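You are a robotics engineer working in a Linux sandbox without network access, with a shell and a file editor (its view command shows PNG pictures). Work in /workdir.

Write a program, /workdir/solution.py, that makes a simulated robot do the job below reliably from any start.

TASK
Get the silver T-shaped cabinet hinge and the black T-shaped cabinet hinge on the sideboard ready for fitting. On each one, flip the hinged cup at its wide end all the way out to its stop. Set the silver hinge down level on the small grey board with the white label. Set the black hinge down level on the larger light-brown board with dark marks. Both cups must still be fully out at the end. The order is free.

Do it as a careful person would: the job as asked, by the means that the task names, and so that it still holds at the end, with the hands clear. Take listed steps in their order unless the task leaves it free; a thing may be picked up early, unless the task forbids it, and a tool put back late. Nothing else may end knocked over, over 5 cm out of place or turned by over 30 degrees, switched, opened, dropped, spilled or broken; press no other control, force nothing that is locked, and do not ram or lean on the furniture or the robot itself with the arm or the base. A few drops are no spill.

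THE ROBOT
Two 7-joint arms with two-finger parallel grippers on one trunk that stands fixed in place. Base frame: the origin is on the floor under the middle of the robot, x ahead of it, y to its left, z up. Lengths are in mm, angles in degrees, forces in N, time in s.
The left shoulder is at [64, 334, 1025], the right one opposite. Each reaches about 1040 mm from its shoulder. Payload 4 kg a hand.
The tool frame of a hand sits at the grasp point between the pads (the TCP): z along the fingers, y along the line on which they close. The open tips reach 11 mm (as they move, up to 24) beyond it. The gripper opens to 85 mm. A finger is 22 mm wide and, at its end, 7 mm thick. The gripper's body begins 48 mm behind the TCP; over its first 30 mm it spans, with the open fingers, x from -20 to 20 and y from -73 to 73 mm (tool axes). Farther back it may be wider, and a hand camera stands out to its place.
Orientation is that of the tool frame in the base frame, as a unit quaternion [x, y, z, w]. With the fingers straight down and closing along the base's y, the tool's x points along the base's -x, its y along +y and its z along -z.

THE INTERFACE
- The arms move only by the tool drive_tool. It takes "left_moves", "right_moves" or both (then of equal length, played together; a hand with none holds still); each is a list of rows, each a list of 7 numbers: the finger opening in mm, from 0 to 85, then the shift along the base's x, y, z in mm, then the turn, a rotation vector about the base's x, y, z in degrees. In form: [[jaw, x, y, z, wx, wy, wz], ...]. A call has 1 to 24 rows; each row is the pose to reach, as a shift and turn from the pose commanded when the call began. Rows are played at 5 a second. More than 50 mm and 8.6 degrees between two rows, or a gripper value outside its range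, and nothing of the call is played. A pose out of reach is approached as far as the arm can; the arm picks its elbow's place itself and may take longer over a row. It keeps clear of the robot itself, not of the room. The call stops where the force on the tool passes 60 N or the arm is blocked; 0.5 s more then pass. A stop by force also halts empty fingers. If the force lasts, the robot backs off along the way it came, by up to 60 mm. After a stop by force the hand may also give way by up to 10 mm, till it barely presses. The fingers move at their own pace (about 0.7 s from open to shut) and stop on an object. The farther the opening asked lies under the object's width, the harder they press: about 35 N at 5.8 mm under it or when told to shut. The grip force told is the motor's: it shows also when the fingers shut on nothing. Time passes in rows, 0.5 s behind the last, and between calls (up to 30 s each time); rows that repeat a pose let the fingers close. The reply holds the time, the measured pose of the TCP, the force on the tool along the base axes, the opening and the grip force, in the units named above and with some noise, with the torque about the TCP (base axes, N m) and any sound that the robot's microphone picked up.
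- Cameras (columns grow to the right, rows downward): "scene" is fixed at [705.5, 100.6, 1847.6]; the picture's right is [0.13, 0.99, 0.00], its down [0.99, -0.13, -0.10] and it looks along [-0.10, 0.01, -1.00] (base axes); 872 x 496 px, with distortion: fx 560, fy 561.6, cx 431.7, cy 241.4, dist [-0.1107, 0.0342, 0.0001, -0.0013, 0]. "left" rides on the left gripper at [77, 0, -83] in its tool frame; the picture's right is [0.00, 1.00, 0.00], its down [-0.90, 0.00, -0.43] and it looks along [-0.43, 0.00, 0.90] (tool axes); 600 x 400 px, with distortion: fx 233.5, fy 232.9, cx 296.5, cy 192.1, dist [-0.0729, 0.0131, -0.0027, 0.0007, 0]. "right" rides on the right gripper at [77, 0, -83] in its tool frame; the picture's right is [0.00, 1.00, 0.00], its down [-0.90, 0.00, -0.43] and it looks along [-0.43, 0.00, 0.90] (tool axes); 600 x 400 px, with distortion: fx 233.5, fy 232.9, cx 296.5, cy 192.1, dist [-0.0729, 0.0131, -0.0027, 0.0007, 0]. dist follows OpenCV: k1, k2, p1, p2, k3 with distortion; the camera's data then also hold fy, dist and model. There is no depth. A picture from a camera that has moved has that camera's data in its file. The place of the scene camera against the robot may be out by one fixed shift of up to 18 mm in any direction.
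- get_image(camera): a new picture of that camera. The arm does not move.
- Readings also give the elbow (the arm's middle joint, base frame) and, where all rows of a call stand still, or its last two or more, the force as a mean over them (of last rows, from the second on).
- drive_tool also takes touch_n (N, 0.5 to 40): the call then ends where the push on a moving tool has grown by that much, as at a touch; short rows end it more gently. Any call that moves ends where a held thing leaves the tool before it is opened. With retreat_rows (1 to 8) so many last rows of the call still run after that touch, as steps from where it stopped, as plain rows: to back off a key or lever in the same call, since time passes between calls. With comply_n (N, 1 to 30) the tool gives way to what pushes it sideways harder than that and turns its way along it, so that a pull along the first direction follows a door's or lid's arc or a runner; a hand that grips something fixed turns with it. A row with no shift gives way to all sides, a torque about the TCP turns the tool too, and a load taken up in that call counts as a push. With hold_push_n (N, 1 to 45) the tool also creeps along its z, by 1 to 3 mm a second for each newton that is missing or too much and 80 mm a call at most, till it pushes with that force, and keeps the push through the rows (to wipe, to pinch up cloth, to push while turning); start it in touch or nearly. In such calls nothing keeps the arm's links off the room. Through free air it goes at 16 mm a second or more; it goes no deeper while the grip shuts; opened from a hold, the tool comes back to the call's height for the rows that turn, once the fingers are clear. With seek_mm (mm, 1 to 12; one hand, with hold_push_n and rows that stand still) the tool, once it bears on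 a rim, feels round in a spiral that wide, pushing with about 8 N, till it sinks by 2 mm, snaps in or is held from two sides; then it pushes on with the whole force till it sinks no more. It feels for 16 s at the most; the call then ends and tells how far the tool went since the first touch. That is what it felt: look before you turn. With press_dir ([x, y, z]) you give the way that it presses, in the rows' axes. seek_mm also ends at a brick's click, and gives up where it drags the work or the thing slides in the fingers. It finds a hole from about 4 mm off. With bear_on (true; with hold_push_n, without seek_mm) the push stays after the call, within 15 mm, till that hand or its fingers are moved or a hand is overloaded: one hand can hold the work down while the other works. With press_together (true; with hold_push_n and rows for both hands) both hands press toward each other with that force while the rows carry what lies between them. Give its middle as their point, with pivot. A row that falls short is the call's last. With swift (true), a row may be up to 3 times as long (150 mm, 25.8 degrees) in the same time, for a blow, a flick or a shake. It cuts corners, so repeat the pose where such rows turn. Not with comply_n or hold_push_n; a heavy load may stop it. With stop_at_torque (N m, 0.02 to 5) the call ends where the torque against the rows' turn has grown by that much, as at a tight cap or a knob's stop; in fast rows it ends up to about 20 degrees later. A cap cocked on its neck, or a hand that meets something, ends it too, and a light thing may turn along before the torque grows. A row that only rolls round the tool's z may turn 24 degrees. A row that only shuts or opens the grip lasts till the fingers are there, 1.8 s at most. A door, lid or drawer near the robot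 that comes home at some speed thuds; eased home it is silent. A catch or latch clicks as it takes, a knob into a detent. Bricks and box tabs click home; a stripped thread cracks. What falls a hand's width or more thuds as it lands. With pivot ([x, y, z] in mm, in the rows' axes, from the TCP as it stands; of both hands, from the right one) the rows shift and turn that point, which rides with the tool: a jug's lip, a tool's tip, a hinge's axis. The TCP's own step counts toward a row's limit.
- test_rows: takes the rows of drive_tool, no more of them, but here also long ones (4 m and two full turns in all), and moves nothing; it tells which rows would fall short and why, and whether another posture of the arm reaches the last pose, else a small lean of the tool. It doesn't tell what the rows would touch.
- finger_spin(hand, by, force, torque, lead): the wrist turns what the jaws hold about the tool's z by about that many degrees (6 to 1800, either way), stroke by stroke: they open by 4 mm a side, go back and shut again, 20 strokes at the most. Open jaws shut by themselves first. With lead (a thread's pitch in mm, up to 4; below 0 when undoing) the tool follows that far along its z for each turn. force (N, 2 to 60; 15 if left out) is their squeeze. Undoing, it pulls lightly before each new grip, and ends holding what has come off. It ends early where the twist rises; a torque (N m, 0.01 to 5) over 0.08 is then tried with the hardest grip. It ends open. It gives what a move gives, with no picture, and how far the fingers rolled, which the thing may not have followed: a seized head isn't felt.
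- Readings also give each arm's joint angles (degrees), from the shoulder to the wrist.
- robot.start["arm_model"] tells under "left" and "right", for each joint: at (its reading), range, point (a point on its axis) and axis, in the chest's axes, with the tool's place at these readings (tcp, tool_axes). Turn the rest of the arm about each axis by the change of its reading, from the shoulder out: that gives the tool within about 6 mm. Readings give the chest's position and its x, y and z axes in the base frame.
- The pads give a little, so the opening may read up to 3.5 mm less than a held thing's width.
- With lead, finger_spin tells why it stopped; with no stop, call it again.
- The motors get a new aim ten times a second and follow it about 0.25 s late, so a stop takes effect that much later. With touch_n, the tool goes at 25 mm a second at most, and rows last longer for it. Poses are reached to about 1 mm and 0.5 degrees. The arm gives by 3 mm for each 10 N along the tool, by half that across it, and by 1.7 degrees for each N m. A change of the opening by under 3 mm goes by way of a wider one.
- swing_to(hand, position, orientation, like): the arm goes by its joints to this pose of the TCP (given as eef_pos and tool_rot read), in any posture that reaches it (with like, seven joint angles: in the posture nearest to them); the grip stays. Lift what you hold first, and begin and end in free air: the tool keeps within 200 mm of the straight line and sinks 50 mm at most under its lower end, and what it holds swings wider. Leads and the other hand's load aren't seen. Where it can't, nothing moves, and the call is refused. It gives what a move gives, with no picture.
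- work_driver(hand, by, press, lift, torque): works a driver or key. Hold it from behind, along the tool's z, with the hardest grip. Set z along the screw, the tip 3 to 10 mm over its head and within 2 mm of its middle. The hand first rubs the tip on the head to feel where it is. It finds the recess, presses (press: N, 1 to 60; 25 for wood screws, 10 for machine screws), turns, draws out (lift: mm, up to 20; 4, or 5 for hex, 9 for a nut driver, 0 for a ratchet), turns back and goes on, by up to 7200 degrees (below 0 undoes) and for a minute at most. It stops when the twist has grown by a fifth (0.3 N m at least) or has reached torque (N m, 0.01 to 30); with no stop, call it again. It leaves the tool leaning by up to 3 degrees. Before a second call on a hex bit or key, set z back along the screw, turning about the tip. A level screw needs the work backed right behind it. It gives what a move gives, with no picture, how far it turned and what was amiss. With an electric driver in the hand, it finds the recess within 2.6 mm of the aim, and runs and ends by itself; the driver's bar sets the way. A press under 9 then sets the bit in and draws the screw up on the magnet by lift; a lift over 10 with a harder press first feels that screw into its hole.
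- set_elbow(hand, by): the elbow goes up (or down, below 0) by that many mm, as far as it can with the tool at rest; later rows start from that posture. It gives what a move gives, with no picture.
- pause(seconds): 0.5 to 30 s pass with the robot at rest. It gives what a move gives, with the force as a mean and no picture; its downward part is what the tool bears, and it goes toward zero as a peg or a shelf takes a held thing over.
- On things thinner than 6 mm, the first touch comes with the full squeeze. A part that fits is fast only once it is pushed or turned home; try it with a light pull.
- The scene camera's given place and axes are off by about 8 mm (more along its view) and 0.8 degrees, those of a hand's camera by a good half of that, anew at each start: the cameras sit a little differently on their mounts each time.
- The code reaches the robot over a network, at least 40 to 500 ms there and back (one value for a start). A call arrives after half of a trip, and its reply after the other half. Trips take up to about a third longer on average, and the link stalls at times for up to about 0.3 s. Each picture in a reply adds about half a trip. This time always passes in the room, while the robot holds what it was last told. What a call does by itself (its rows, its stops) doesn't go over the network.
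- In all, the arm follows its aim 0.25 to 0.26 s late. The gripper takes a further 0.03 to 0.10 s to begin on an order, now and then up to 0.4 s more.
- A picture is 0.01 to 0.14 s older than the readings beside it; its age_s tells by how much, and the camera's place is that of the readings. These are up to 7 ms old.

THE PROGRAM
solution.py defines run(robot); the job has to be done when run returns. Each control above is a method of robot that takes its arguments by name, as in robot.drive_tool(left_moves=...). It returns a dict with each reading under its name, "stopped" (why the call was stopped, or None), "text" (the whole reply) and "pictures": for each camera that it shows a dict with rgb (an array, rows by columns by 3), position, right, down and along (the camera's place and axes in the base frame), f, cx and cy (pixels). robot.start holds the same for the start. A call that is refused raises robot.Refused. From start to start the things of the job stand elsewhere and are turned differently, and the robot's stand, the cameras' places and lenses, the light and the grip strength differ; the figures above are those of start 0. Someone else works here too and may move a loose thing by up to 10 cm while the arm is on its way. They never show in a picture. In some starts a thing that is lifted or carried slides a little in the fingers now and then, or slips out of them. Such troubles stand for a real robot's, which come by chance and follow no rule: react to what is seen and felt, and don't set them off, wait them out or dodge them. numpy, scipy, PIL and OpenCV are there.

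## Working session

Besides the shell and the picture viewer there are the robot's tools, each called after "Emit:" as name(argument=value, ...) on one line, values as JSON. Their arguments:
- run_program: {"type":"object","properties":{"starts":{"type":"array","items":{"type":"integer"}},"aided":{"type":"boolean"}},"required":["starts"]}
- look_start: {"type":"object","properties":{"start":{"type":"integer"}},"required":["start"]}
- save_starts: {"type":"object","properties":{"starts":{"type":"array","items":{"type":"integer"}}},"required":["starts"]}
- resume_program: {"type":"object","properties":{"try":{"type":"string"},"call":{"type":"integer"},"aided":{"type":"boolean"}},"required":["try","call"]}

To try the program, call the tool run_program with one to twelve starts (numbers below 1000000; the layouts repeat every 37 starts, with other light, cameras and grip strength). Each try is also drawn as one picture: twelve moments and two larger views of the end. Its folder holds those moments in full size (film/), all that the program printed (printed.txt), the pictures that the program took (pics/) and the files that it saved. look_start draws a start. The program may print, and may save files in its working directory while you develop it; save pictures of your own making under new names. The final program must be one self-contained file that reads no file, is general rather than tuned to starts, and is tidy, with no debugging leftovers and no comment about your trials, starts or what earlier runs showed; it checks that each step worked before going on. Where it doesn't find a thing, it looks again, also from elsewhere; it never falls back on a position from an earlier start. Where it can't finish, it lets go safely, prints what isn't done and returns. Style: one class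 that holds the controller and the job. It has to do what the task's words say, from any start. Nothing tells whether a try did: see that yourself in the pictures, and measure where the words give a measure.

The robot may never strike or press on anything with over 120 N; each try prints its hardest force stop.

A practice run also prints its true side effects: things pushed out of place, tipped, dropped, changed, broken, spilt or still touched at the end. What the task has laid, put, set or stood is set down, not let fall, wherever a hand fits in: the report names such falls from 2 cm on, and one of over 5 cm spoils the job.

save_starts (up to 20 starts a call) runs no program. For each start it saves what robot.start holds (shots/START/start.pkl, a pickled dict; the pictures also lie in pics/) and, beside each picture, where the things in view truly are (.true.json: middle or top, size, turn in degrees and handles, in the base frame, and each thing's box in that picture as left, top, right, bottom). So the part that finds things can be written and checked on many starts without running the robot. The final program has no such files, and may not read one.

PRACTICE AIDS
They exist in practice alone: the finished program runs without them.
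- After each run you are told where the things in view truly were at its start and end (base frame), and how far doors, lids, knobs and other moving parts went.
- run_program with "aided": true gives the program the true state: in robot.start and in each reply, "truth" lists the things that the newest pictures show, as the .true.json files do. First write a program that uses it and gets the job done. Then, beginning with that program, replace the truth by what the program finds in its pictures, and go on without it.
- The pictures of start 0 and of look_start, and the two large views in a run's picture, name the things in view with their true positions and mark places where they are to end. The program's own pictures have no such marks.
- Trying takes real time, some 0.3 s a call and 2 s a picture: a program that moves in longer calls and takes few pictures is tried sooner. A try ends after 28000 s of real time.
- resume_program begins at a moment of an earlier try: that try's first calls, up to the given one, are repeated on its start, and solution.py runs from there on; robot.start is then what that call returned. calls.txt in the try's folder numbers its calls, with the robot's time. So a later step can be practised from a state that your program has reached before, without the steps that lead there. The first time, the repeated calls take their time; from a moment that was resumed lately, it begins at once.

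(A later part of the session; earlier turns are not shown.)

```bash
cd /workdir && wc -l main.py && sed -n 1,420p main.py
```

```text
1129 main.py
"""Flip the cups of two cabinet hinges out to their stops and set each hinge on its board.

The scene camera finds the things roughly. The hand cameras, calibrated on their own fingers,
measure them by fitting their outlines. A cup is flipped by gripping the ends of its flange and
turning it about its pivot in strokes, while the sideboard holds up the tail of the bar. The hinge
is then carried low by its bar and set down by touch. Each step is checked by a new look.

Lengths are in mm and angles in degrees. A pose is a 4 x 4 matrix. The state of a thing is
(x, y, z, yaw, pitch, roll, cup angle); its origin lies under its middle, and the x axis of a
hinge runs from the cup to the tail.
"""
from functools import cache
from itertools import product
from types import SimpleNamespace

import cv2
import numpy as np
from scipy.optimize import least_squares
from scipy.spatial.transform import Rotation

SIDES = {"left": 1, "right": -1}
BOARD_OF = {"silver hinge": "grey board", "black hinge": "brown board"}
BOARD_SIZE = {"grey board": (100, 80, 18), "brown board": (200, 140, 20)}
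THINGS = (*BOARD_SIZE, *BOARD_OF)
USUAL_TOP = 920.0  # first guess at the height of a sideboard, measured before anything is touched
CLUTTER_HEIGHT = 45.0  # assumed for whatever else lies on it

PIVOT = np.array([-31.0, 0.0, 14.0])
FLANGE_MIDDLE = np.array([-43.0, 0.0, 13.0])
BAR_ENDS = np.array([[-20.0, 0.0, 0.0], [46.0, 0.0, 0.0]])
CUP_STOP, OVERTURN, LONGEST_STROKE = 100.0, 15.0, 40.0
FLANGE_WIDTH, BAR_WIDTH = 62.0, 17.0

WIDE, FLANGE_GAP = 85.0, 75.0  # finger openings
TIP_CLEARANCE = 3.0
FAR, NEAR, HOVER = 170.0, 90.0, 55.0  # heights for swings, close looks and the last descent
CARRY_HEIGHT, CARRY_CLEARANCE = 30.0, 17.0
CAMERA_MOUNT = np.array([77.0, 0.0, -83.0])
# Edges of the open gripper that its camera sees against the background, in the tool frame: one
# half, in order along the outline.
GRIPPER_EDGES = np.array([
    [[11.0, 48.9, 1.5], [11.0, 48.9, 6.3]],
    [[11.0, 48.3, 7.4], [11.0, 42.5, 7.4]],
    [[4.0, 42.5, 10.7], [-6.0, 42.5, 10.7]],
    [[-10.3, 42.5, 0.0], [-10.3, 42.5, -24.0]],
    [[9.4, 15.0, -48.0], [9.4, 8.5, -48.0]],
    [[9.0, 6.8, -48.0], [5.9, 1.0, -48.0]],
])

MAP_CORNER, MAP_CELL, MAP_SHAPE = np.array([-100.0, -1000.0]), 2.0, (700, 1000)
JOINT_RESERVE = np.array([[6, 6], [6, 6], [6, 6], [18, 6], [6, 6], [5, 5], [7, 7]])


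def frame(x=0.0, y=0.0, z=0.0, yaw=0.0, pitch=0.0, roll=0.0):
    """The pose with this place and these angles; arrays give a stack of poses."""
    values = np.stack(np.broadcast_arrays(x, y, z, yaw, pitch, roll), -1).astype(float)
    flat = values.reshape(-1, 6)
    poses = np.tile(np.eye(4), (len(flat), 1, 1))
    poses[:, :3, :3] = Rotation.from_euler("ZYX", flat[:, 3:], degrees=True).as_matrix()
    poses[:, :3, 3] = flat[:, :3]
    return poses.reshape(*values.shape[:-1], 4, 4)


def moved(pose, points):
    return points @ np.swapaxes(pose[..., :3, :3], -1, -2) + pose[..., None, :3, 3]


def turn_between(first, second):
    """The rotation vector, in base axes, that turns one pose into another."""
    turn = second[..., :3, :3] @ np.swapaxes(first[..., :3, :3], -1, -2)
    return Rotation.from_matrix(turn).as_rotvec(degrees=True)


def turned(vector):
    return Rotation.from_rotvec(vector, degrees=True).as_matrix()


def wrapped(angle):
    return (angle + 180.0) % 360.0 - 180.0


def heading(vector):
    return np.degrees(np.arctan2(vector[..., 1], vector[..., 0]))


def box(xs, ys, zs):
    return np.array(list(product(xs, ys, zs)), float)


def about_pivot(angle):
    return frame(*PIVOT, pitch=angle) @ frame(*-PIVOT)


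def solids_of(name, state):
    """The convex parts of a thing, each as its corners in the base frame."""
    if name in BOARD_SIZE:
        length, width, height = BOARD_SIZE[name]
        levels = (height,) if name == "grey board" else (2, height)  # only its face is grey
        parts = [box((-length / 2, length / 2), (-width / 2, width / 2), levels)]
    else:
        around = np.radians(np.arange(0, 360, 22.5))
        cup = np.array([(-40 + 17 * np.cos(a), 17 * np.sin(a), z)
                        for a in around for z in (1, 11.3)])
        flange = box((-54.8, -31.2), (-31, 31), (11.5, 13.2))
        swing = about_pivot(state[6])
        parts = [box((-19, 45), (-8, 8), (4, 13.3)), box((-36, -7), (-5.5, 5.5), (12, 16)),
                 moved(swing, cup), moved(swing, flange)]
    pose = frame(*state[:6])
    return [moved(pose, part) for part in parts]


def tip_reach(gap):
    """How far the finger tips stand beyond the TCP at this opening."""
    link = 57.15
    return 24.4 - link + np.sqrt(link ** 2 - (gap / 2 - 5) ** 2)


def hand_boxes(gap):
    """Extents in the tool frame: pads, their backs and links, then body, wrist and camera."""
    half, tip = gap / 2, tip_reach(gap)
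    boxes = []
    for side in (-1, 1):
        boxes += [((-11, 11), (side * half, side * (half + 7)), (tip - 38, tip)),
                  ((-9, 9), (side * (half + 7), side * (half + 13)), (tip - 38, tip - 12)),
                  ((-20, 20), (side * half * 0.4, side * max(half + 31, 52)), (-70, tip - 40))]
    return boxes + [((-22, 22), (-40, 40), (-80, -48)), ((-46, 46), (-46, 46), (-300, -80)),
                    ((40, 105), (-28, 28), (-130, -65))]


@cache
def hand_skin(gap):
    """Points all over the outside of a hand, in the tool frame."""
    points = []
    for extents in hand_boxes(gap):
        step = 6 if np.ptp(extents[1]) < 10 else 14
        ticks = [np.linspace(a, b, int(abs(b - a) / step) + 2) for a, b in extents]
        grid = box(*ticks)
        points.append(grid[(np.isclose(grid, grid[0]) | np.isclose(grid, grid[-1])).any(1)])
    return np.vstack(points)


def astride(tilt, facing):
    """The tool across a hinge, leaning toward its tail; facing 1 has the camera on that side."""
    return frame(pitch=tilt) @ frame(yaw=90 - 90 * facing, roll=180)


def look_from(attitude, height):
    """The tool pose at a height that points at the origin."""
    return attitude @ frame(z=height / attitude[2, 2])


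def way_in(base, attitude, grip):
    """The poses before a grip on the hinge at base: a swing's end, a close look, a hover."""
    near = base @ look_from(attitude, NEAR)
    far = near.copy()
    far[:3, 3] = base[:3, 3] + (-60, 0, FAR)
    return [far, near, frame(z=HOVER) @ grip]


def bar_grip(place, tilt, facing):
    """The tool pose, in a hinge's frame, that holds its bar."""
    lean = np.sin(np.radians(tilt))
    tips = frame(place - 12 * lean, 0, TIP_CLEARANCE + 11 * abs(lean))
    return tips @ astride(tilt, facing) @ frame(z=-tip_reach(BAR_WIDTH))


def flange_strokes(cup, tilt, facing):
    """Rows of tool poses, in a hinge's frame, that turn its cup on until the pads slip."""
    cup = min(cup, CUP_STOP - 10) if cup > 20 else 0.0
    count = int(np.ceil((CUP_STOP + OVERTURN - cup) / LONGEST_STROKE))
    sweep, share = (CUP_STOP + OVERTURN - cup) / count, np.linspace(0, 1, 9)
    strokes, lean = [], np.radians(tilt)
    for angle in cup + sweep * np.arange(count):
        middle = moved(about_pivot(angle), FLANGE_MIDDLE)[0]
        depth = min(12, (middle[2] - TIP_CLEARANCE - 11 * abs(np.sin(lean))) / np.cos(lean))
        grip = frame(*middle) @ astride(tilt, facing) @ frame(z=depth - tip_reach(FLANGE_WIDTH))
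        strokes.append(frame(z=2 * share) @ about_pivot(sweep * share) @ grip)
    return np.array(strokes)


def rays(view, points):
    """Points of the base frame as directions of an ideal pinhole camera."""
    local = (points - view.eye) @ view.axes.T
    return local[..., :2] / np.maximum(local[..., 2:], 1.0)


def pixels(view, points):
    x, y = np.moveaxis(np.clip(rays(view, points), -2, 2), -1, 0)
    k1, k2, p1, p2, k3 = view.dist
    r = x * x + y * y
    radial = 1 + r * (k1 + r * (k2 + r * k3))
    bent = np.stack([x * radial + 2 * p1 * x * y + p2 * (r + 2 * x * x),
                     y * radial + 2 * p2 * x * y + p1 * (r + 2 * y * y)], -1)
    return bent * view.focal + view.centre


def sample(image, places):
    """Image values at a two-dimensional array of (column, row) places."""
    return cv2.remap(image, places.astype(np.float32), None, cv2.INTER_LINEAR,
                     borderMode=cv2.BORDER_REPLICATE)


def hull_order(flat):
    return cv2.convexHull((flat * 1000).astype(np.float32), returnPoints=False).ravel()


def covered(view, points, solids):
    """Which points lie, for this camera, within the outline of one of the solids."""
    flat = rays(view, points)
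    result = np.zeros(flat.shape[:-1], bool)
    for solid in solids:
        corners = rays(view, solid)
        corners = corners[hull_order(corners)]
        inward = (np.roll(corners, -1, 0) - corners) @ np.array([[0, 1], [-1, 0]])
        result |= (flat @ inward.T > (corners * inward).sum(1)).all(-1)
    return result


def in_sight(view, points, covers=()):
    places = pixels(view, points)
    inside = ((places > 3) & (places < np.array(view.tint.shape[1::-1]) - 4)).all(-1)
    return inside & ~covered(view, points, [*view.gripper, *covers])


def outline(view, solids, step):
    """Points along the joint outline of some solids, and their directions along it.

    Both are given as weights on the stacked corners, so that they follow a change of state.
    """
    corners = np.vstack(solids)
    unit, first, places, directions = np.eye(len(corners)), 0, [], []
    for solid in solids:
        order = first + hull_order(rays(view, solid))
        order = np.append(order, order[0])
        flat = rays(view, corners[order]) * np.linalg.norm(solid[0] - view.eye)
        way = np.append(0, np.cumsum(np.linalg.norm(np.diff(flat, axis=0), axis=1)))
        index = np.interp(np.arange(step / 2, way[-1], step), way, np.arange(len(way)))
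        side, share = index.astype(int), (index % 1)[:, None]
        start, end = unit[order[side]], unit[order[side + 1]]
        weights = start * (1 - share) + end * share
        free = ~covered(view, weights @ corners, [s for s in solids if s is not solid])
        places.append(weights[free])
        directions.append((end - start)[free])
        first += len(solid)
    return np.vstack(places), np.vstack(directions)


def outward(along):
    """Unit normals of an outline that runs clockwise in a picture."""
    return along[:, ::-1] * (1, -1) / np.maximum(np.linalg.norm(along, axis=1), 1e-9)[:, None]


def ramp(values, low, high):
    return np.clip((values - low) / (high - low), 0, 1)


def best_steps(strength, offsets):
    """Place and strength of the best edge on each search line; nearer edges are preferred."""
    best = (strength * np.exp(-0.5 * (offsets / offsets[-1]) ** 2)).argmax(1)
    return offsets[best], strength[np.arange(len(best)), best]


class HingeJob:
    def __init__(self, robot):
        self.robot = robot
        self.reading = robot.start
        self.chains = {hand: self.read_chain(hand) for hand in SIDES}
        self.jaws = dict.fromkeys(SIDES, WIDE)
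        self.parked = set()
        self.mounts = {}  # corrections of the hand cameras' mounts
        self.top = USUAL_TOP
        self.things = {}
        self.unsure = set()  # things to look for before the next step
        self.bare = self.clutter = self.beyond = None  # maps of the sideboard
        self.scene_shift = np.zeros(3)
        self.at_stop = set()  # hinges whose cup was pressed to its stop and not disturbed since
        self.failures = set()  # ways that did not work
        self.used_spots = []

    # Kinematics

    def read_chain(self, hand):
        model = self.robot.start["arm_model"][hand]
        chest = np.eye(4)
        chest[:3, :3] = np.transpose(self.robot.start["chest axes"])
        chest[:3, 3] = self.robot.start["chest position"]
        tool = frame(*model["tcp"])
        tool[:3, :3] = Rotation.from_matrix(np.transpose(model["tool_axes"])).as_matrix()
        axes = np.array(model["axis"]) @ chest[:3, :3].T
        points = moved(chest, np.array(model["point"]))
        return SimpleNamespace(
            at=np.array(model["at"]), range=np.array(model["range"]), tool=chest @ tool,
            axes=axes / np.linalg.norm(axes, axis=1)[:, None], points=points, shoulder=points[1],
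            length=np.linalg.norm(np.diff(points[[1, 3, 5]], axis=0), axis=1).sum(),
            wrist=np.linalg.norm(points[5] - (chest @ tool)[:3, 3]))

    def forward(self, hand, joints):
        """Tool poses, joint axes and joint points for a stack of postures."""
        chain = self.chains[hand]
        carried = np.tile(np.eye(4), (len(joints), 1, 1))
        axes, points = [], []
        for axis, point, change in zip(chain.axes, chain.points, (joints - chain.at).T):
            axes.append(carried[:, :3, :3] @ axis)
            points.append(carried[:, :3, :3] @ point + carried[:, :3, 3])
            carried[:, :3, :3] = carried[:, :3, :3] @ turned(np.outer(change, axis))
            carried[:, :3, 3] = points[-1] - carried[:, :3, :3] @ point
        return carried @ chain.tool, np.stack(axes, 1), np.stack(points, 1)

    def solve(self, hand, joints, poses, rounds):
        """Postures that reach the poses with the least motion, their errors and their elbows."""
        lever = 300.0
        for _ in range(rounds):
            tools, axes, points = self.forward(hand, joints)
            error = np.c_[poses[:, :3, 3] - tools[:, :3, 3],
                          lever * np.radians(turn_between(tools, poses))]
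            rates = np.concatenate([np.cross(axes, tools[:, None, :3, 3] - points), lever * axes], 2)
            gram = np.swapaxes(rates, 1, 2) @ rates + 15.0 ** 2 * np.eye(6)
            change = np.degrees(rates @ np.linalg.solve(gram, error[..., None]))[..., 0]
            joints = joints + change / np.maximum(1, np.abs(change).max(1, keepdims=True) / 25)
        return joints, np.linalg.norm(error, axis=1), points[:, 3]

    def postures(self, hand, poses, swivel):
        """Elbow-up postures for the poses, with the elbow leaning outward by about swivel."""
        chain, side = self.chains[hand], SIDES[hand]
        wrists = poses[:, :3, 3] - chain.wrist * poses[:, :3, 2]
        joints = np.tile([0.0, 25.0, 0.0, 75.0, 0.0, 75.0, 0.0], (len(poses), 1))
        joints[:, 0] = (heading(wrists - chain.shoulder) + side * swivel) * chain.axes[0, 2]
        joints[:, 2] = 1.3 * swivel * side * chain.axes[0, 2] * -np.sign(chain.axes[2, 2])
        tools, axes, _ = self.forward(hand, joints)
        joints[:, 6] = (turn_between(tools, poses) * axes[:, 6]).sum(1)
        return wrapped(self.solve(hand, joints, poses, 12)[0])

    def strain(self, hand, joints, paths):
        """How near the arm comes to its limits along each path; infinite where it fails."""
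        limits = self.chains[hand].range + JOINT_RESERVE * (1, -1)
        room = np.full(joints.shape, np.inf)
        sound = np.ones(len(joints), bool)
        for poses in np.swapaxes(paths, 0, 1):
            joints, error, elbows = self.solve(hand, joints, poses, 4)
            room = np.minimum(room, np.minimum(joints - limits[:, 0], limits[:, 1] - joints))
            room[:, 5] = np.minimum(room[:, 5], 8 + np.abs(joints[:, 5]))  # a straight wrist
            sound &= (error < 3) & (elbows[:, 2] > self.top + 170)
        return np.where(sound & (room > 0).all(1), np.maximum(20 - room, 0).sum(1), np.inf)

    def stretch(self, hand, poses):
        """The share of the arm's length that the poses take."""
        chain = self.chains[hand]
        wrists = poses[..., :3, 3] - chain.wrist * poses[..., :3, 2]
        return np.linalg.norm(wrists - chain.shoulder, axis=-1) / chain.length

    # Motion

    def tool(self, hand):
        pose = frame(*self.reading[hand + "_eef_pos"])
        pose[:3, :3] = Rotation.from_quat(self.reading[hand + "_tool_rot"]).as_matrix()
        return pose

    def gap(self, hand):
        return self.reading[hand + "_finger_gap"]

    def rows(self, hand, poses):
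        here, rows, last = self.tool(hand), [], np.zeros(3)
        for pose in poses:
            turn = turn_between(here, pose)
            if np.linalg.norm(turn - last) > 180:
                turn *= 1 - 360 / np.linalg.norm(turn)
            rows.append([float(v) for v in (self.jaws[hand], *(pose - here)[:3, 3], *turn)])
            last = turn
        return rows

    def drive(self, hand, *poses, pace=40.0, twist=7.0, **options):
        """Move through the poses. True if the hand got to the last one with no stop."""
        steps, last = [], self.tool(hand)
        for pose in poses:
            shift, turn = (pose - last)[:3, 3], turn_between(last, pose)
            count = int(max(np.linalg.norm(shift) / pace, np.linalg.norm(turn) / twist)) + 1
            for share in np.arange(1, count + 1) / count:
                steps.append(frame(*(last[:3, 3] + share * shift)))
                steps[-1][:3, :3] = turned(share * turn) @ last[:3, :3]
            last = pose
        for first in range(0, len(steps), 22):
            chunk = steps[first:first + 22]
            rows = {hand + "_moves": self.rows(hand, chunk)}
            self.reading = self.robot.drive_tool(**rows, **options)
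            if self.reading["stopped"] or not self.is_at(hand, chunk[-1]):
                return False
        return True

    def is_at(self, hand, pose):
        here = self.tool(hand)
        return (np.linalg.norm((pose - here)[:3, 3]) < 5
                and np.linalg.norm(turn_between(here, pose)) < 3)

    def set_jaw(self, hand, opening):
        self.jaws[hand] = opening
        rows = [[float(opening)] + [0.0] * 6] * 3
        self.reading = self.robot.drive_tool(**{hand + "_moves": rows})

    def grips(self, hand, width):
        return abs(self.gap(hand) - width) < 4 and self.reading[hand + "_grasp_force"] > 5

    def rise(self, hand):
        """Bring an empty hand up and inward, to where it can swing freely."""
        for inward in (0.8, 2.0, 0.0):
            here = self.tool(hand)
            missing = self.top + FAR - here[2, 3]
            if missing < 10:
                return
            back = (self.chains[hand].shoulder - here[:3, 3])[:2]
            self.drive(hand, frame(*back * inward * missing / np.linalg.norm(back), missing) @ here)
        if self.tool(hand)[2, 3] < self.top + FAR - 30:
            raise RuntimeError(f"the {hand} hand cannot rise")

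    def swing(self, hand, pose, joints):
        self.rise(hand)
        if self.gap(hand) < WIDE - 2:
            self.set_jaw(hand, WIDE)
        try:
            self.reading = self.robot.swing_to(
                hand=hand, position=pose[:3, 3].tolist(), like=joints.tolist(),
```

```bash
cd /workdir && sed -n 420,900p main.py
```

```text
                hand=hand, position=pose[:3, 3].tolist(), like=joints.tolist(),
                orientation=Rotation.from_matrix(pose[:3, :3]).as_quat().tolist())
        except self.robot.Refused:
            return False
        return self.is_at(hand, pose)

    def park(self, hand):
        """Put a hand out to its own side, clear of the other arm and of the scene camera's view."""
        if hand in self.parked:
            return
        x, y, _ = self.chains[hand].shoulder
        for bearing in SIDES[hand] * np.array([80.0, 60.0, 40.0]):
            pose = frame(x, y, self.top + 280, bearing) @ frame(330, roll=180)
            if self.swing(hand, pose, self.postures(hand, pose[None], 0)[0]):
                self.parked.add(hand)
                return
        raise RuntimeError(f"the {hand} hand cannot be moved aside")

    def take_up(self, plan):
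        """Bring the plan's hand to the first pose of its path, the other hand out of the way."""
        for hand in SIDES:
            if hand != plan.hand:
                self.park(hand)
        self.parked.discard(plan.hand)
        if self.swing(plan.hand, plan.path[0], plan.joints):
            rows = {plan.hand + "_moves": self.rows(plan.hand, plan.path[1:])}
            if "fall short" not in self.robot.test_rows(**rows)["text"]:
                return True
        self.failures.add((plan.hand, plan.key))
        return False

    # Vision

    def picture(self, camera):
        """A new picture with its camera's data; its colours are lightness, warmth and green."""
        if camera in SIDES:
            self.reading = self.robot.pause(seconds=0.5)
        return self.read_view(camera, self.robot.get_image(camera=camera)["pictures"][camera])

    def read_view(self, camera, shot):
        rgb = cv2.GaussianBlur(shot["rgb"].astype(np.float32), (0, 0), 0.6)
        mix = np.array([[1 / 3, 1 / 3, 1 / 3], [1, 0, -1], [-0.5, 1, -0.5]], np.float32)
        view = SimpleNamespace(
            eye=np.array(shot["position"]) + self.scene_shift, gripper=[], dist=shot["dist"],
            axes=np.array([shot["right"], shot["down"], shot["along"]]),
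            focal=np.array([shot["f"], shot["fy"]]), centre=np.array([shot["cx"], shot["cy"]]),
            tint=np.log(rgb + 6) @ mix.T)
        if camera in SIDES:
            tool = self.tool(camera)
            view.eye, view.axes = CAMERA_MOUNT, view.axes @ tool[:3, :3]
            if camera not in self.mounts and self.gap(camera) > WIDE - 2:
                self.calibrate(camera, view)
            view = self.remounted(view, self.mounts.get(camera, np.zeros(6)))
            view.eye, view.axes = moved(tool, view.eye)[0], view.axes @ tool[:3, :3].T
            view.gripper = [moved(tool, box(*np.sort(extents) + (-1.5, 1.5)))
                            for extents in hand_boxes(self.gap(camera))[:-2]]
        view.tint = view.tint - self.table_tint(view)
        return view

    @staticmethod
    def remounted(view, change):
        return SimpleNamespace(**{**vars(view), "eye": view.eye + change[:3],
                                  "axes": view.axes @ turned(change[3:]).T})

    def calibrate(self, hand, view):
        """Find how a hand camera really sits, from the dark outline of its open gripper."""
        edges = np.vstack([GRIPPER_EDGES, GRIPPER_EDGES[:, ::-1] * (1, -1, 1)])
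        share = np.linspace(0, 1, 6)[:, None, None]
        points = (edges[:, 0] * (1 - share) + edges[:, 1] * share).reshape(-1, 3)
        along = np.tile(edges[:, 0] - edges[:, 1], (len(share), 1))
        normals = outward(pixels(view, points + along / 100) - pixels(view, points))
        light = np.exp(view.tint[..., 0])
        light = np.minimum(light / np.percentile(light, 60), 1)
        shifts = box(*[np.arange(-12, 12.1, 1.2)] * 3)
        places = pixels(view, points - shifts[:, None])
        contrast = sample(light, places + 2.5 * normals) - sample(light, places - 2.5 * normals)
        change = np.append(shifts[contrast.mean(1).argmax()], np.zeros(3))
        spread = np.array([6, 6, 6, 0.4, 0.4, 0.4])
        for reach in (4, 2):
            offsets = np.arange(-reach, reach + 0.01, 0.1)
            places = pixels(self.remounted(view, change), points)
            lines = places[:, None] + offsets[:, None] * normals[:, None]
            rise = (sample(light, lines + 0.8 * normals[:, None])
                    - sample(light, lines - 0.8 * normals[:, None]))
            offset, strength = best_steps(rise, offsets)
            found, weight = places + offset[:, None] * normals, strength > 0.12

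            def misfit(change):
                miss = ((pixels(self.remounted(view, change), points) - found) * normals).sum(1)
                return np.append(miss * weight, 0.7 * change / spread)

            change = least_squares(misfit, change, loss="soft_l1", f_scale=0.4).x
        if np.mean(weight & (np.abs(misfit(change)[:-6]) < 0.8)) > 0.7:
            self.mounts[hand] = change

    def map_points(self, stride=1):
        cells = np.moveaxis(np.indices(MAP_SHAPE), 0, -1)[::stride, ::stride]
        points = np.dstack([MAP_CORNER + MAP_CELL * cells, np.full(cells.shape[:2], self.top)])
        return points + self.scene_shift

    def table_tint(self, view):
        """The sideboard's colour in this picture: the commonest one of light, even places."""
        points = self.map_points(4)
        wanted = in_sight(view, points)
        if self.bare is not None and (wanted & self.bare[::4, ::4]).sum() > 50:
            wanted &= self.bare[::4, ::4]
        tints = sample(view.tint, pixels(view, points))
        grain = cv2.morphologyEx(tints[..., 0], cv2.MORPH_GRADIENT, np.ones((5, 5), np.uint8))
        tints, weight = tints[wanted], (np.exp(2 * tints[..., 0]) / (grain + 0.05) ** 2)[wanted]
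        counts, bins = np.histogram(tints[:, 1], np.arange(-1, 1.5, 0.01), weights=weight)
        commonest = bins[np.convolve(counts, np.hanning(9), "same").argmax()]
        return np.median(tints[np.abs(tints[:, 1] - commonest) < 0.06], axis=0)

    def likeness(self, name, view):
        """From 0 to 1, how well each pixel's lightness and warmth against the table suit a thing."""
        light, warmth = view.tint[..., 0], view.tint[..., 1]
        if name == "brown board":
            return ramp(warmth, 0.06, 0.26)
        if name == "black hinge":
            return ramp(light + warmth, -0.45, -1.15)
        like = ramp(warmth, -0.02, -0.19) * ramp(light, -1.2, -0.8)
        if name == "silver hinge" and "grey board" in self.things:
            corners = solids_of("grey board", self.things["grey board"])[0]
            if in_sight(view, corners).any():
                face = np.zeros(light.shape, np.uint8)
                cv2.fillConvexPoly(face, cv2.convexHull(np.int32(pixels(view, corners))), 1)
                face = cv2.dilate(face, np.ones((7, 7), np.uint8)) > 0
                blue = np.percentile(warmth[face], 20)
                if blue < -0.2:  # on the bluish board, silver is the warmer colour
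                    like[face] *= ramp(warmth - blue, 0.03, 0.1)[face]
        return like

    def covers(self, name):
        """The solids of the hinges that may hide a thing or be taken for it."""
        hinges = self.things.keys() & BOARD_OF.keys() - {name}
        return [solid for hinge in hinges for solid in solids_of(hinge, self.things[hinge])]

    def search(self, name, view, guess, radius, yaws, cups):
        """The state within a radius of the guess whose outline suits the picture best."""
        size = max(BOARD_SIZE.get(name, (100,)))
        cell = max(size / 60, 1.2 * np.linalg.norm(view.eye - guess[:3]) / view.focal[0])
        level = guess[2] + (BOARD_SIZE[name][2] if name in BOARD_SIZE else 12)
        half = int(0.7 * size / cell)
        span = half + (np.ones(2) * radius / cell).astype(int)
        grid = np.moveaxis(np.indices(2 * span + 1), 0, -1) - span
        points = np.dstack([guess[:2] + cell * grid, np.full(grid.shape[:2], level)])
        places = pixels(view, points)
        seen = in_sight(view, points, self.covers(name)).astype(np.uint8)
        seen = cv2.erode(seen, np.ones((5, 5), np.uint8))
        steps = np.gradient(cv2.GaussianBlur(sample(self.likeness(name, view), places), (0, 0), 1.3))
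        slope = np.gradient(sample(view.tint, places)[..., 0])
        slope = (slope[0] + 1j * slope[1]) ** 2
        slope = slope / (np.abs(slope) + 0.06 ** 2)
        grain = [cv2.GaussianBlur(np.float32(part), (0, 0), 1.0) for part in (slope.real, slope.imag)]
        evidence = np.float32(np.dstack([-3.5 * steps[0], -3.5 * steps[1], *grain]) * seen[..., None])
        best = (-np.inf, guess)
        outside = self.room(~self.beyond)[self.cells(points[half:-half, half:-half])] > 30
        for yaw, cup in product(yaws, cups):
            state = np.array([*guess[:3], yaw, *guess[4:6], cup])
            solids = solids_of(name, state)
            weights, directions = outline(view, solids, 1.5 * cell)
            ends = np.stack([weights, weights + directions / 100]) @ np.vstack(solids) - view.eye
            flat = view.eye[:2] + ends[..., :2] * (level - view.eye[2]) / ends[..., 2:]
            normals = -outward(flat[1] - flat[0])
            doubled = 0.6 * (normals @ (1, 1j)) ** 2
            cells = np.clip(np.rint((flat[0] - guess[:2]) / cell).astype(int) + half, 0, 2 * half)
            stencil = np.zeros((2 * half + 1, 2 * half + 1, 4), np.float32)
            np.add.at(stencil, tuple(cells.T), np.c_[normals, doubled.real, doubled.imag])
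            scores = cv2.matchTemplate(evidence, stencil, cv2.TM_CCORR) / len(cells) - outside
            peak = np.unravel_index(scores.argmax(), scores.shape)
            state[:2] += cell * (np.array(peak) + half - span)
            best = max(best, (scores[peak], state), key=lambda entry: entry[0])
        return best

    def fit(self, name, view, state, spread):
        """Pull a thing's outline onto the picture's edges.

        spread tells how far each entry of the state may be out. Returns the state, the share of
        the visible outline that lies on edges, and the share of the outline that is visible.
        """
        prior, free, spread = state.copy(), np.flatnonzero(spread), np.array(spread)
        like = self.likeness(name, view)
        for reach in (5, 3, 2):
            solids = solids_of(name, state)
            corners = np.vstack(solids)
            weights, directions = outline(view, solids, 3.0)
            visible = in_sight(view, weights @ corners, self.covers(name))
            if visible.sum() < 20:
                return state, 0.0, visible.mean()
            weights, directions = weights[visible], directions[visible]
            places = pixels(view, weights @ corners)
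            normals = outward(pixels(view, (weights + directions / 100) @ corners) - places)
            offsets = np.arange(-reach, reach + 0.01, 0.25)
            lines = places[:, None] + offsets[:, None] * normals[:, None]
            inner, outer = lines - normals[:, None], lines + normals[:, None]
            shade = np.abs(sample(view.tint, inner) - sample(view.tint, outer))[..., 0]
            change = sample(like, inner) - sample(like, outer)
            offset, strength = best_steps(change + 0.8 * np.tanh(shade / 0.5), offsets)
            found, trust = places + offset[:, None] * normals, np.clip(strength / 0.5, 0, 1)

            def misfit(values):
                state = prior.copy()
                state[free] = values
                miss = pixels(view, weights @ np.vstack(solids_of(name, state))) - found
                return np.append((miss * normals).sum(1) * trust, (state - prior)[free] / spread[free])

            result = least_squares(misfit, state[free], loss="cauchy", f_scale=0.3 * reach, xtol=1e-5)
            state = prior.copy()
            state[free] = result.x
        on_edge = (np.abs(result.fun[:len(trust)]) < 1.3 * trust) & (strength > 0.2)
        return state, on_edge.mean(), visible.mean()

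    def locate(self, name, view, guess, radius):
        """The state of a thing within a radius of the guess; None if the picture lacks it."""
        cups = (0,) if name in BOARD_SIZE else (0, 35, 70, CUP_STOP)
        yaws = guess[3] + np.arange(0, 180 if name in BOARD_SIZE else 360, 9)
        level = np.array([*guess[:2], self.top, guess[3], 0, 0, guess[6]])
        score, state = self.search(name, view, level, radius, yaws, [guess[6]])
        if name in BOARD_OF:
            for board in self.things.keys() & BOARD_SIZE:
                raised = np.array([*self.things[board][:2], self.surface(board), *level[3:]])
                reach = BOARD_SIZE[board][0] / 2
                if (np.abs(raised - guess)[:2] < reach + radius).all():
                    found = self.search(name, view, raised, reach, yaws, [guess[6]])
                    if found[0] > score and self.margin_on(board, found[1][:3]) > -10:
                        score, state = found
            state = self.settled(state)
        score, state = self.search(name, view, state, 12, state[3] + np.array([-4, 0, 4]), cups)
        state, on_edge, visible = self.fit(name, view, state, (9, 9, 0, 9, 0, 0, 15 * len(cups[1:2])))
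        state[6] = np.clip(state[6], 0, CUP_STOP + 10)
        return state if visible > 0.35 and on_edge > 0.55 and score > 0.3 * visible else None

    def track(self, view, focus):
        """Measure the things in focus, and any other that is no longer where it was."""
        for name in THINGS:
            state = self.things[name]
            if name not in focus:
                if np.linalg.norm(view.eye - state[:3]) > 380:
                    continue
                _, on_edge, visible = self.fit(name, view, state, (5, 5, 0, 5, 0, 0, 0))
                if visible < 0.7 or on_edge > 0.5:
                    continue
            found = self.locate(name, view, state, 130)
            if found is None:
                self.unsure.add(name)
            else:
                self.things[name] = found
                self.unsure.discard(name)
        return not self.unsure.intersection(focus)

    # The sideboard

    def map_sideboard(self, view):
        """Mark the bare top, the other things on it, and all that lies beyond its edges."""
        points = self.map_points()
        tint = cv2.GaussianBlur(sample(view.tint, pixels(view, points)), (0, 0), 1.5)
        light, warmth, green = np.moveaxis(tint, -1, 0)
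        wood = (light > -0.75) & (warmth > -0.11) & (warmth < 0.2) & (np.abs(green) < 0.05)
        wood = np.uint8(wood & in_sight(view, points))
        _, labels, stats, _ = cv2.connectedComponentsWithStats(
            cv2.morphologyEx(wood, cv2.MORPH_OPEN, self.disc(24)))
        if len(stats) < 2:
            raise RuntimeError("the sideboard is not in view")
        self.bare = labels == 1 + stats[1:, cv2.CC_STAT_AREA].argmax()
        top = np.zeros(MAP_SHAPE, np.uint8)
        self.stamp(top, points[self.bare], 1)
        self.beyond = top == 0
        self.clutter = cv2.erode(top, self.disc(8)) & (1 - wood)

    @staticmethod
    def disc(radius):
        size = 2 * int(round(radius / MAP_CELL)) + 1
        return cv2.getStructuringElement(cv2.MORPH_ELLIPSE, (size, size))

    def cells(self, points):
        index = np.rint(((points - self.scene_shift)[..., :2] - MAP_CORNER) / MAP_CELL).astype(int)
        return tuple(np.moveaxis(np.clip(index, 0, np.array(MAP_SHAPE) - 1), -1, 0))

    def stamp(self, image, points, value):
        cv2.fillConvexPoly(image, cv2.convexHull(np.int32(np.c_[self.cells(points)[::-1]])), value)

    def heights(self, margin, without=None):
        """How high things stand over the top, each widened by a margin."""
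        heights = np.float32(self.clutter) * CLUTTER_HEIGHT
        solids = [solid for name, state in self.things.items() if name != without
                  for solid in solids_of(name, state)]
        for solid in sorted(solids, key=lambda solid: solid[:, 2].max()):
            self.stamp(heights, solid, solid[:, 2].max() - self.top)
        return cv2.dilate(heights, self.disc(margin))

    def is_clear(self, heights, poses, skin):
        points = moved(np.asarray(poses), skin)
        points = points[points[..., 2] < self.top + 70]
        return (points[:, 2] - self.top > heights[self.cells(points)] + 1.5).all()

    @staticmethod
    def room(blocked):
        """The distance from each cell to the nearest blocked one."""
        return MAP_CELL * cv2.distanceTransform(np.uint8(~blocked), cv2.DIST_L2, 5)

    def surface(self, board):
        return self.top + BOARD_SIZE[board][2]

    def margin_on(self, board, points):
        """How far points lie inside a board's outline."""
        local = moved(np.linalg.inv(frame(*self.things[board][:4])), points)
        return (np.array(BOARD_SIZE[board][:2]) / 2 - np.abs(local[..., :2])).min(-1)

    def settled(self, state):
        """A hinge's state at rest: on the top, on a board, or leaning on a board's edge."""
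        state = np.array([*state[:2], self.top, state[3], 0, 0, state[6]])
        along = np.linspace(*BAR_ENDS, 34)
        for board in self.things.keys() & BOARD_SIZE:
            over = along[self.margin_on(board, moved(frame(*state[:4]), along)) > 0, 0]
            if len(over) < 3:
                continue
            height = BOARD_SIZE[board][2]
            if over.min() < -8 < over.max():
                state[2] += height
                break
            foot, edge = (-45, over.min()) if over.min() > -8 else (46, over.max())
            slope = height / (edge - foot)
            state[2], state[4] = self.top - slope * foot, -np.degrees(np.arctan(slope))
        return state

    # Planning

    def choose(self, options, fits=lambda option: True):
        """The cheapest option that fits and whose path an arm can follow, with arm and posture."""
        if not options:
            return None
        paths, ranked = np.array([option.path for option in options]), []
        for hand, swivel in product(SIDES, (0, 35)):
            stretch = self.stretch(hand, paths).max(1)
            near = np.flatnonzero(stretch < 0.975)
            if len(near):
                joints = self.postures(hand, paths[near, 0], swivel)
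                costs = (self.strain(hand, joints, paths[near]) + 8 * (hand in self.parked)
                         + 200 * np.maximum(stretch[near] - 0.9, 0)
                         + np.abs(joints - self.reading[hand + "_joint angles"]).sum(1) / 60
                         + np.maximum(-SIDES[hand] * paths[near, :, 1, 3].T, 0).max(0) / 15)
                ranked += [(cost + options[i].cost, i, hand, posture)
                           for cost, i, posture in zip(costs, near, joints) if np.isfinite(cost)]
        for _, i, hand, joints in sorted(ranked, key=lambda entry: entry[0]):
            if (hand, options[i].key) not in self.failures and fits(options[i]):
                return SimpleNamespace(**vars(options[i]), hand=hand, joints=joints)
        return None

    @staticmethod
    def option(path, cost, **details):
        key = tuple(np.rint(np.append(path[2:4, :3, 3] / 8, path[[0, -1], :3, 0] * 4)))
        return SimpleNamespace(path=path, cost=cost, key=key, **details)

    def plan_look(self, point):
        """A look at a point from as nearly above as an arm can manage."""
        options = []
        for chain, lean, yaw in product(self.chains.values(), (0, 20, 40, 55), range(0, 360, 30)):
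            attitude = frame(yaw=heading(point - chain.shoulder), pitch=-lean) @ frame(yaw=yaw, roll=180)
            pose = frame(*point) @ look_from(attitude, FAR)
            sight = moved(pose, CAMERA_MOUNT)[0] - point
            slant = np.degrees(np.arccos(sight[2] / np.linalg.norm(sight)))
            if slant < 50:
                options.append(self.option(np.array([pose] * 4), slant / 2))
        return self.choose(options)

    def plan_flip(self, hinge, state):
        """Strokes that flip a cup where the hinge lies, if it lies well and leaves room."""
        base = frame(*state[:6])
        ends = moved(base, BAR_ENDS)
        if state[2] > self.top + 1:
            rest = max(self.margin_on(board, ends).min() for board in BOARD_SIZE)
        else:
            rest = self.room(self.beyond)[self.cells(ends)].min() - 15
        if rest < 0 or state[4]:
            return None
        heights, skin, options = self.heights(6, hinge), hand_skin(FLANGE_GAP), []
        heights[heights > state[2] - self.top + 3] += 5
        for tilt, facing in product((-40, -30, -20, -10, 0, 10), (1, -1)):
            strokes = base @ flange_strokes(state[6], tilt, facing)
            path = way_in(base, astride(tilt + 20, facing), strokes[0, 0])
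            path += [*strokes[0, ::8], *strokes[-1, ::8], frame(z=HOVER - 20) @ strokes[-1, -1], path[1]]
            if max(facing * tilt, facing * (tilt + 38)) < 29 and self.is_clear(heights, strokes, skin):
                options.append(self.option(np.array(path), abs(tilt + 20) / 3, tilt=tilt, facing=facing))
        return self.choose(options)

    def route(self, heights, start, goal):
        """Hinge poses from start to goal, low over what lies between and round what is tall."""
        share = np.linspace(0, 1, 7)[:, None]
        across = np.cross((0, 0, 1), goal[:3] - start[:3])
        ways = (start[:4] + share * (goal - start)[:4] + np.array([0, -1, 1, -2, 2])[:, None, None]
                * share * (1 - share) * np.append(0.7 * across, 0))
        ways[..., 2] = heights[self.cells(ways[..., :3])]
        cost = ways[..., 2].sum(1) + 99 * self.beyond[self.cells(ways[..., :3])].sum(1)
        way = ways[np.argmin(cost + (0, 25, 25, 70, 70))]
        way[:, 2] = self.top + np.maximum(way[:, 2] + CARRY_CLEARANCE, CARRY_HEIGHT)
        return frame(*way.T)

    def bar_grips(self, hinge, state, skew):
        """The grips on a bar that an arm can reach and that leave the neighbours alone.

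        Fingers that close at a skew turn the hinge into line with them.
        """
        base, around, grips = frame(*state[:6]), self.heights(3), []
        skins = {gap: hand_skin(gap) for gap in (42 + 0.4 * abs(skew), 28 + 0.4 * abs(skew))}
        for tilt, facing in product((0, 15, -15, 30, -30, 42, -42, 52, -52), (1, -1)):
            for gap, place in product(skins, (13, 24, 34, 2)) if facing * tilt < 20 else ():
                grip = bar_grip(place, tilt, facing)
                swivel = frame(place, yaw=skew) @ frame(-place)
                pose = base @ swivel @ grip
                if (min(self.stretch(hand, pose) for hand in SIDES) < 1
                        and self.is_clear(around, pose, skins[gap])):
                    cost = abs(tilt) / 4 + abs(place - 13) / 3 - gap + max(facing * tilt, 0) / 3
                    grips.append(SimpleNamespace(grip=grip, swivel=swivel, gap=gap, cost=cost,
                                                 attitude=astride(tilt, facing)))
                    break
        return grips

    def plan_carry(self, hinge, state, goals):
        """A grip on the bar and a way to one of the goals, each a place, a yaw and a cost."""
        base, apart, below = frame(*state[:6]), self.heights(6, hinge), self.heights(80, hinge)
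        for skew in (0, 15, -15, 30, -30):
            grips, options = self.bar_grips(hinge, state, skew), []
            for *place, yaw, goal_cost in goals if grips else ():
                short = wrapped(yaw - state[3] - skew)
                for turn in [short] + [short - 360 * np.sign(short)] * int(abs(short) > 120):
                    start = state + (0, 0, 0, skew, 0, 0, 0)
                    goal = np.array([*place, start[3] + turn, 0, 0, state[6]])
                    route, end = self.route(below, start, goal), frame(*goal[:4])
                    for way in grips:
                        pose = base @ way.swivel @ way.grip
                        path = [*way_in(base, way.attitude, pose), pose, *route @ way.grip,
                                end @ way.grip, *way_in(end, way.attitude, end @ way.grip)[:0:-1]]
                        options.append(self.option(np.array(path), way.cost + goal_cost + abs(turn) / 30,
                                                   way=way, goal=goal, turn=turn))
            plan = self.choose(options, lambda option: self.is_clear(
                apart, option.path[4:], hand_skin(option.way.gap)))
            if plan:
                return plan
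        return None

    def board_goals(self, hinge):
        """Ways for a hinge to lie on its board: best in the middle and along it."""
        board = BOARD_OF[hinge]
        state, (length, width, _) = self.things[board], BOARD_SIZE[board]
        inward = -state[:2] / np.linalg.norm(state[:2]) * max(width / 2 - 42, 0)
        across = 14 if length < 120 else 0
        return [(*state[:2] + share * inward, self.surface(board), state[3] + turn,
                 across * abs(np.sin(np.radians(turn))) + 20 * share)
                for turn in range(0, 360, 20) for share in (0, 1)[:1 + inward.any()]]

    def plan_detour(self, hinge):
        """A carry to a free spot from which the next step of the job can be done."""
        state, board = self.things[hinge], self.things[BOARD_OF[hinge]]
        spots = self.map_points(10).reshape(-1, 3)
        room = self.room(self.beyond | (self.heights(0, hinge) > 0))[self.cells(spots)]
        shoulders = np.array([chain.shoulder for chain in self.chains.values()])
        spans = np.linalg.norm(spots[:, None] - shoulders, axis=2)
        taker, giver = (np.linalg.norm(shoulders - thing[:3], axis=1).argmin() for thing in (board, state))
        costs = (np.linalg.norm(spots - state[:3], axis=1) / 4 + 4 * np.maximum(110 - room, 0)
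                 + np.abs(spans.min(1) - 530) + np.maximum(spans[:, [taker, giver]] - 620, 0).sum(1))
        costs[room < 60] = np.inf
        tried = self.used_spots[-3:]
        for _ in range(8):
            for spot in tried:
                costs[np.linalg.norm(spots - spot, axis=1) < 70] = np.inf
            if np.isinf(costs.min()):
                break
            spot = spots[costs.argmin()]
            tried.append(spot)
            goals = [(*spot, heading(shoulders[taker] - spot) + turn, abs(turn) / 3)
                     for turn in range(-180, 180, 30)]
            plan = self.plan_carry(hinge, state, goals)
            if plan and self.plan_next(hinge, plan.goal):
                self.used_spots.append(spot)
                return plan
        return None

    def plan_next(self, hinge, state):
        """The next step for a hinge in this state, if it can be done right there."""
        real, self.things[hinge] = self.things[hinge], state
        if self.is_out(hinge):
```

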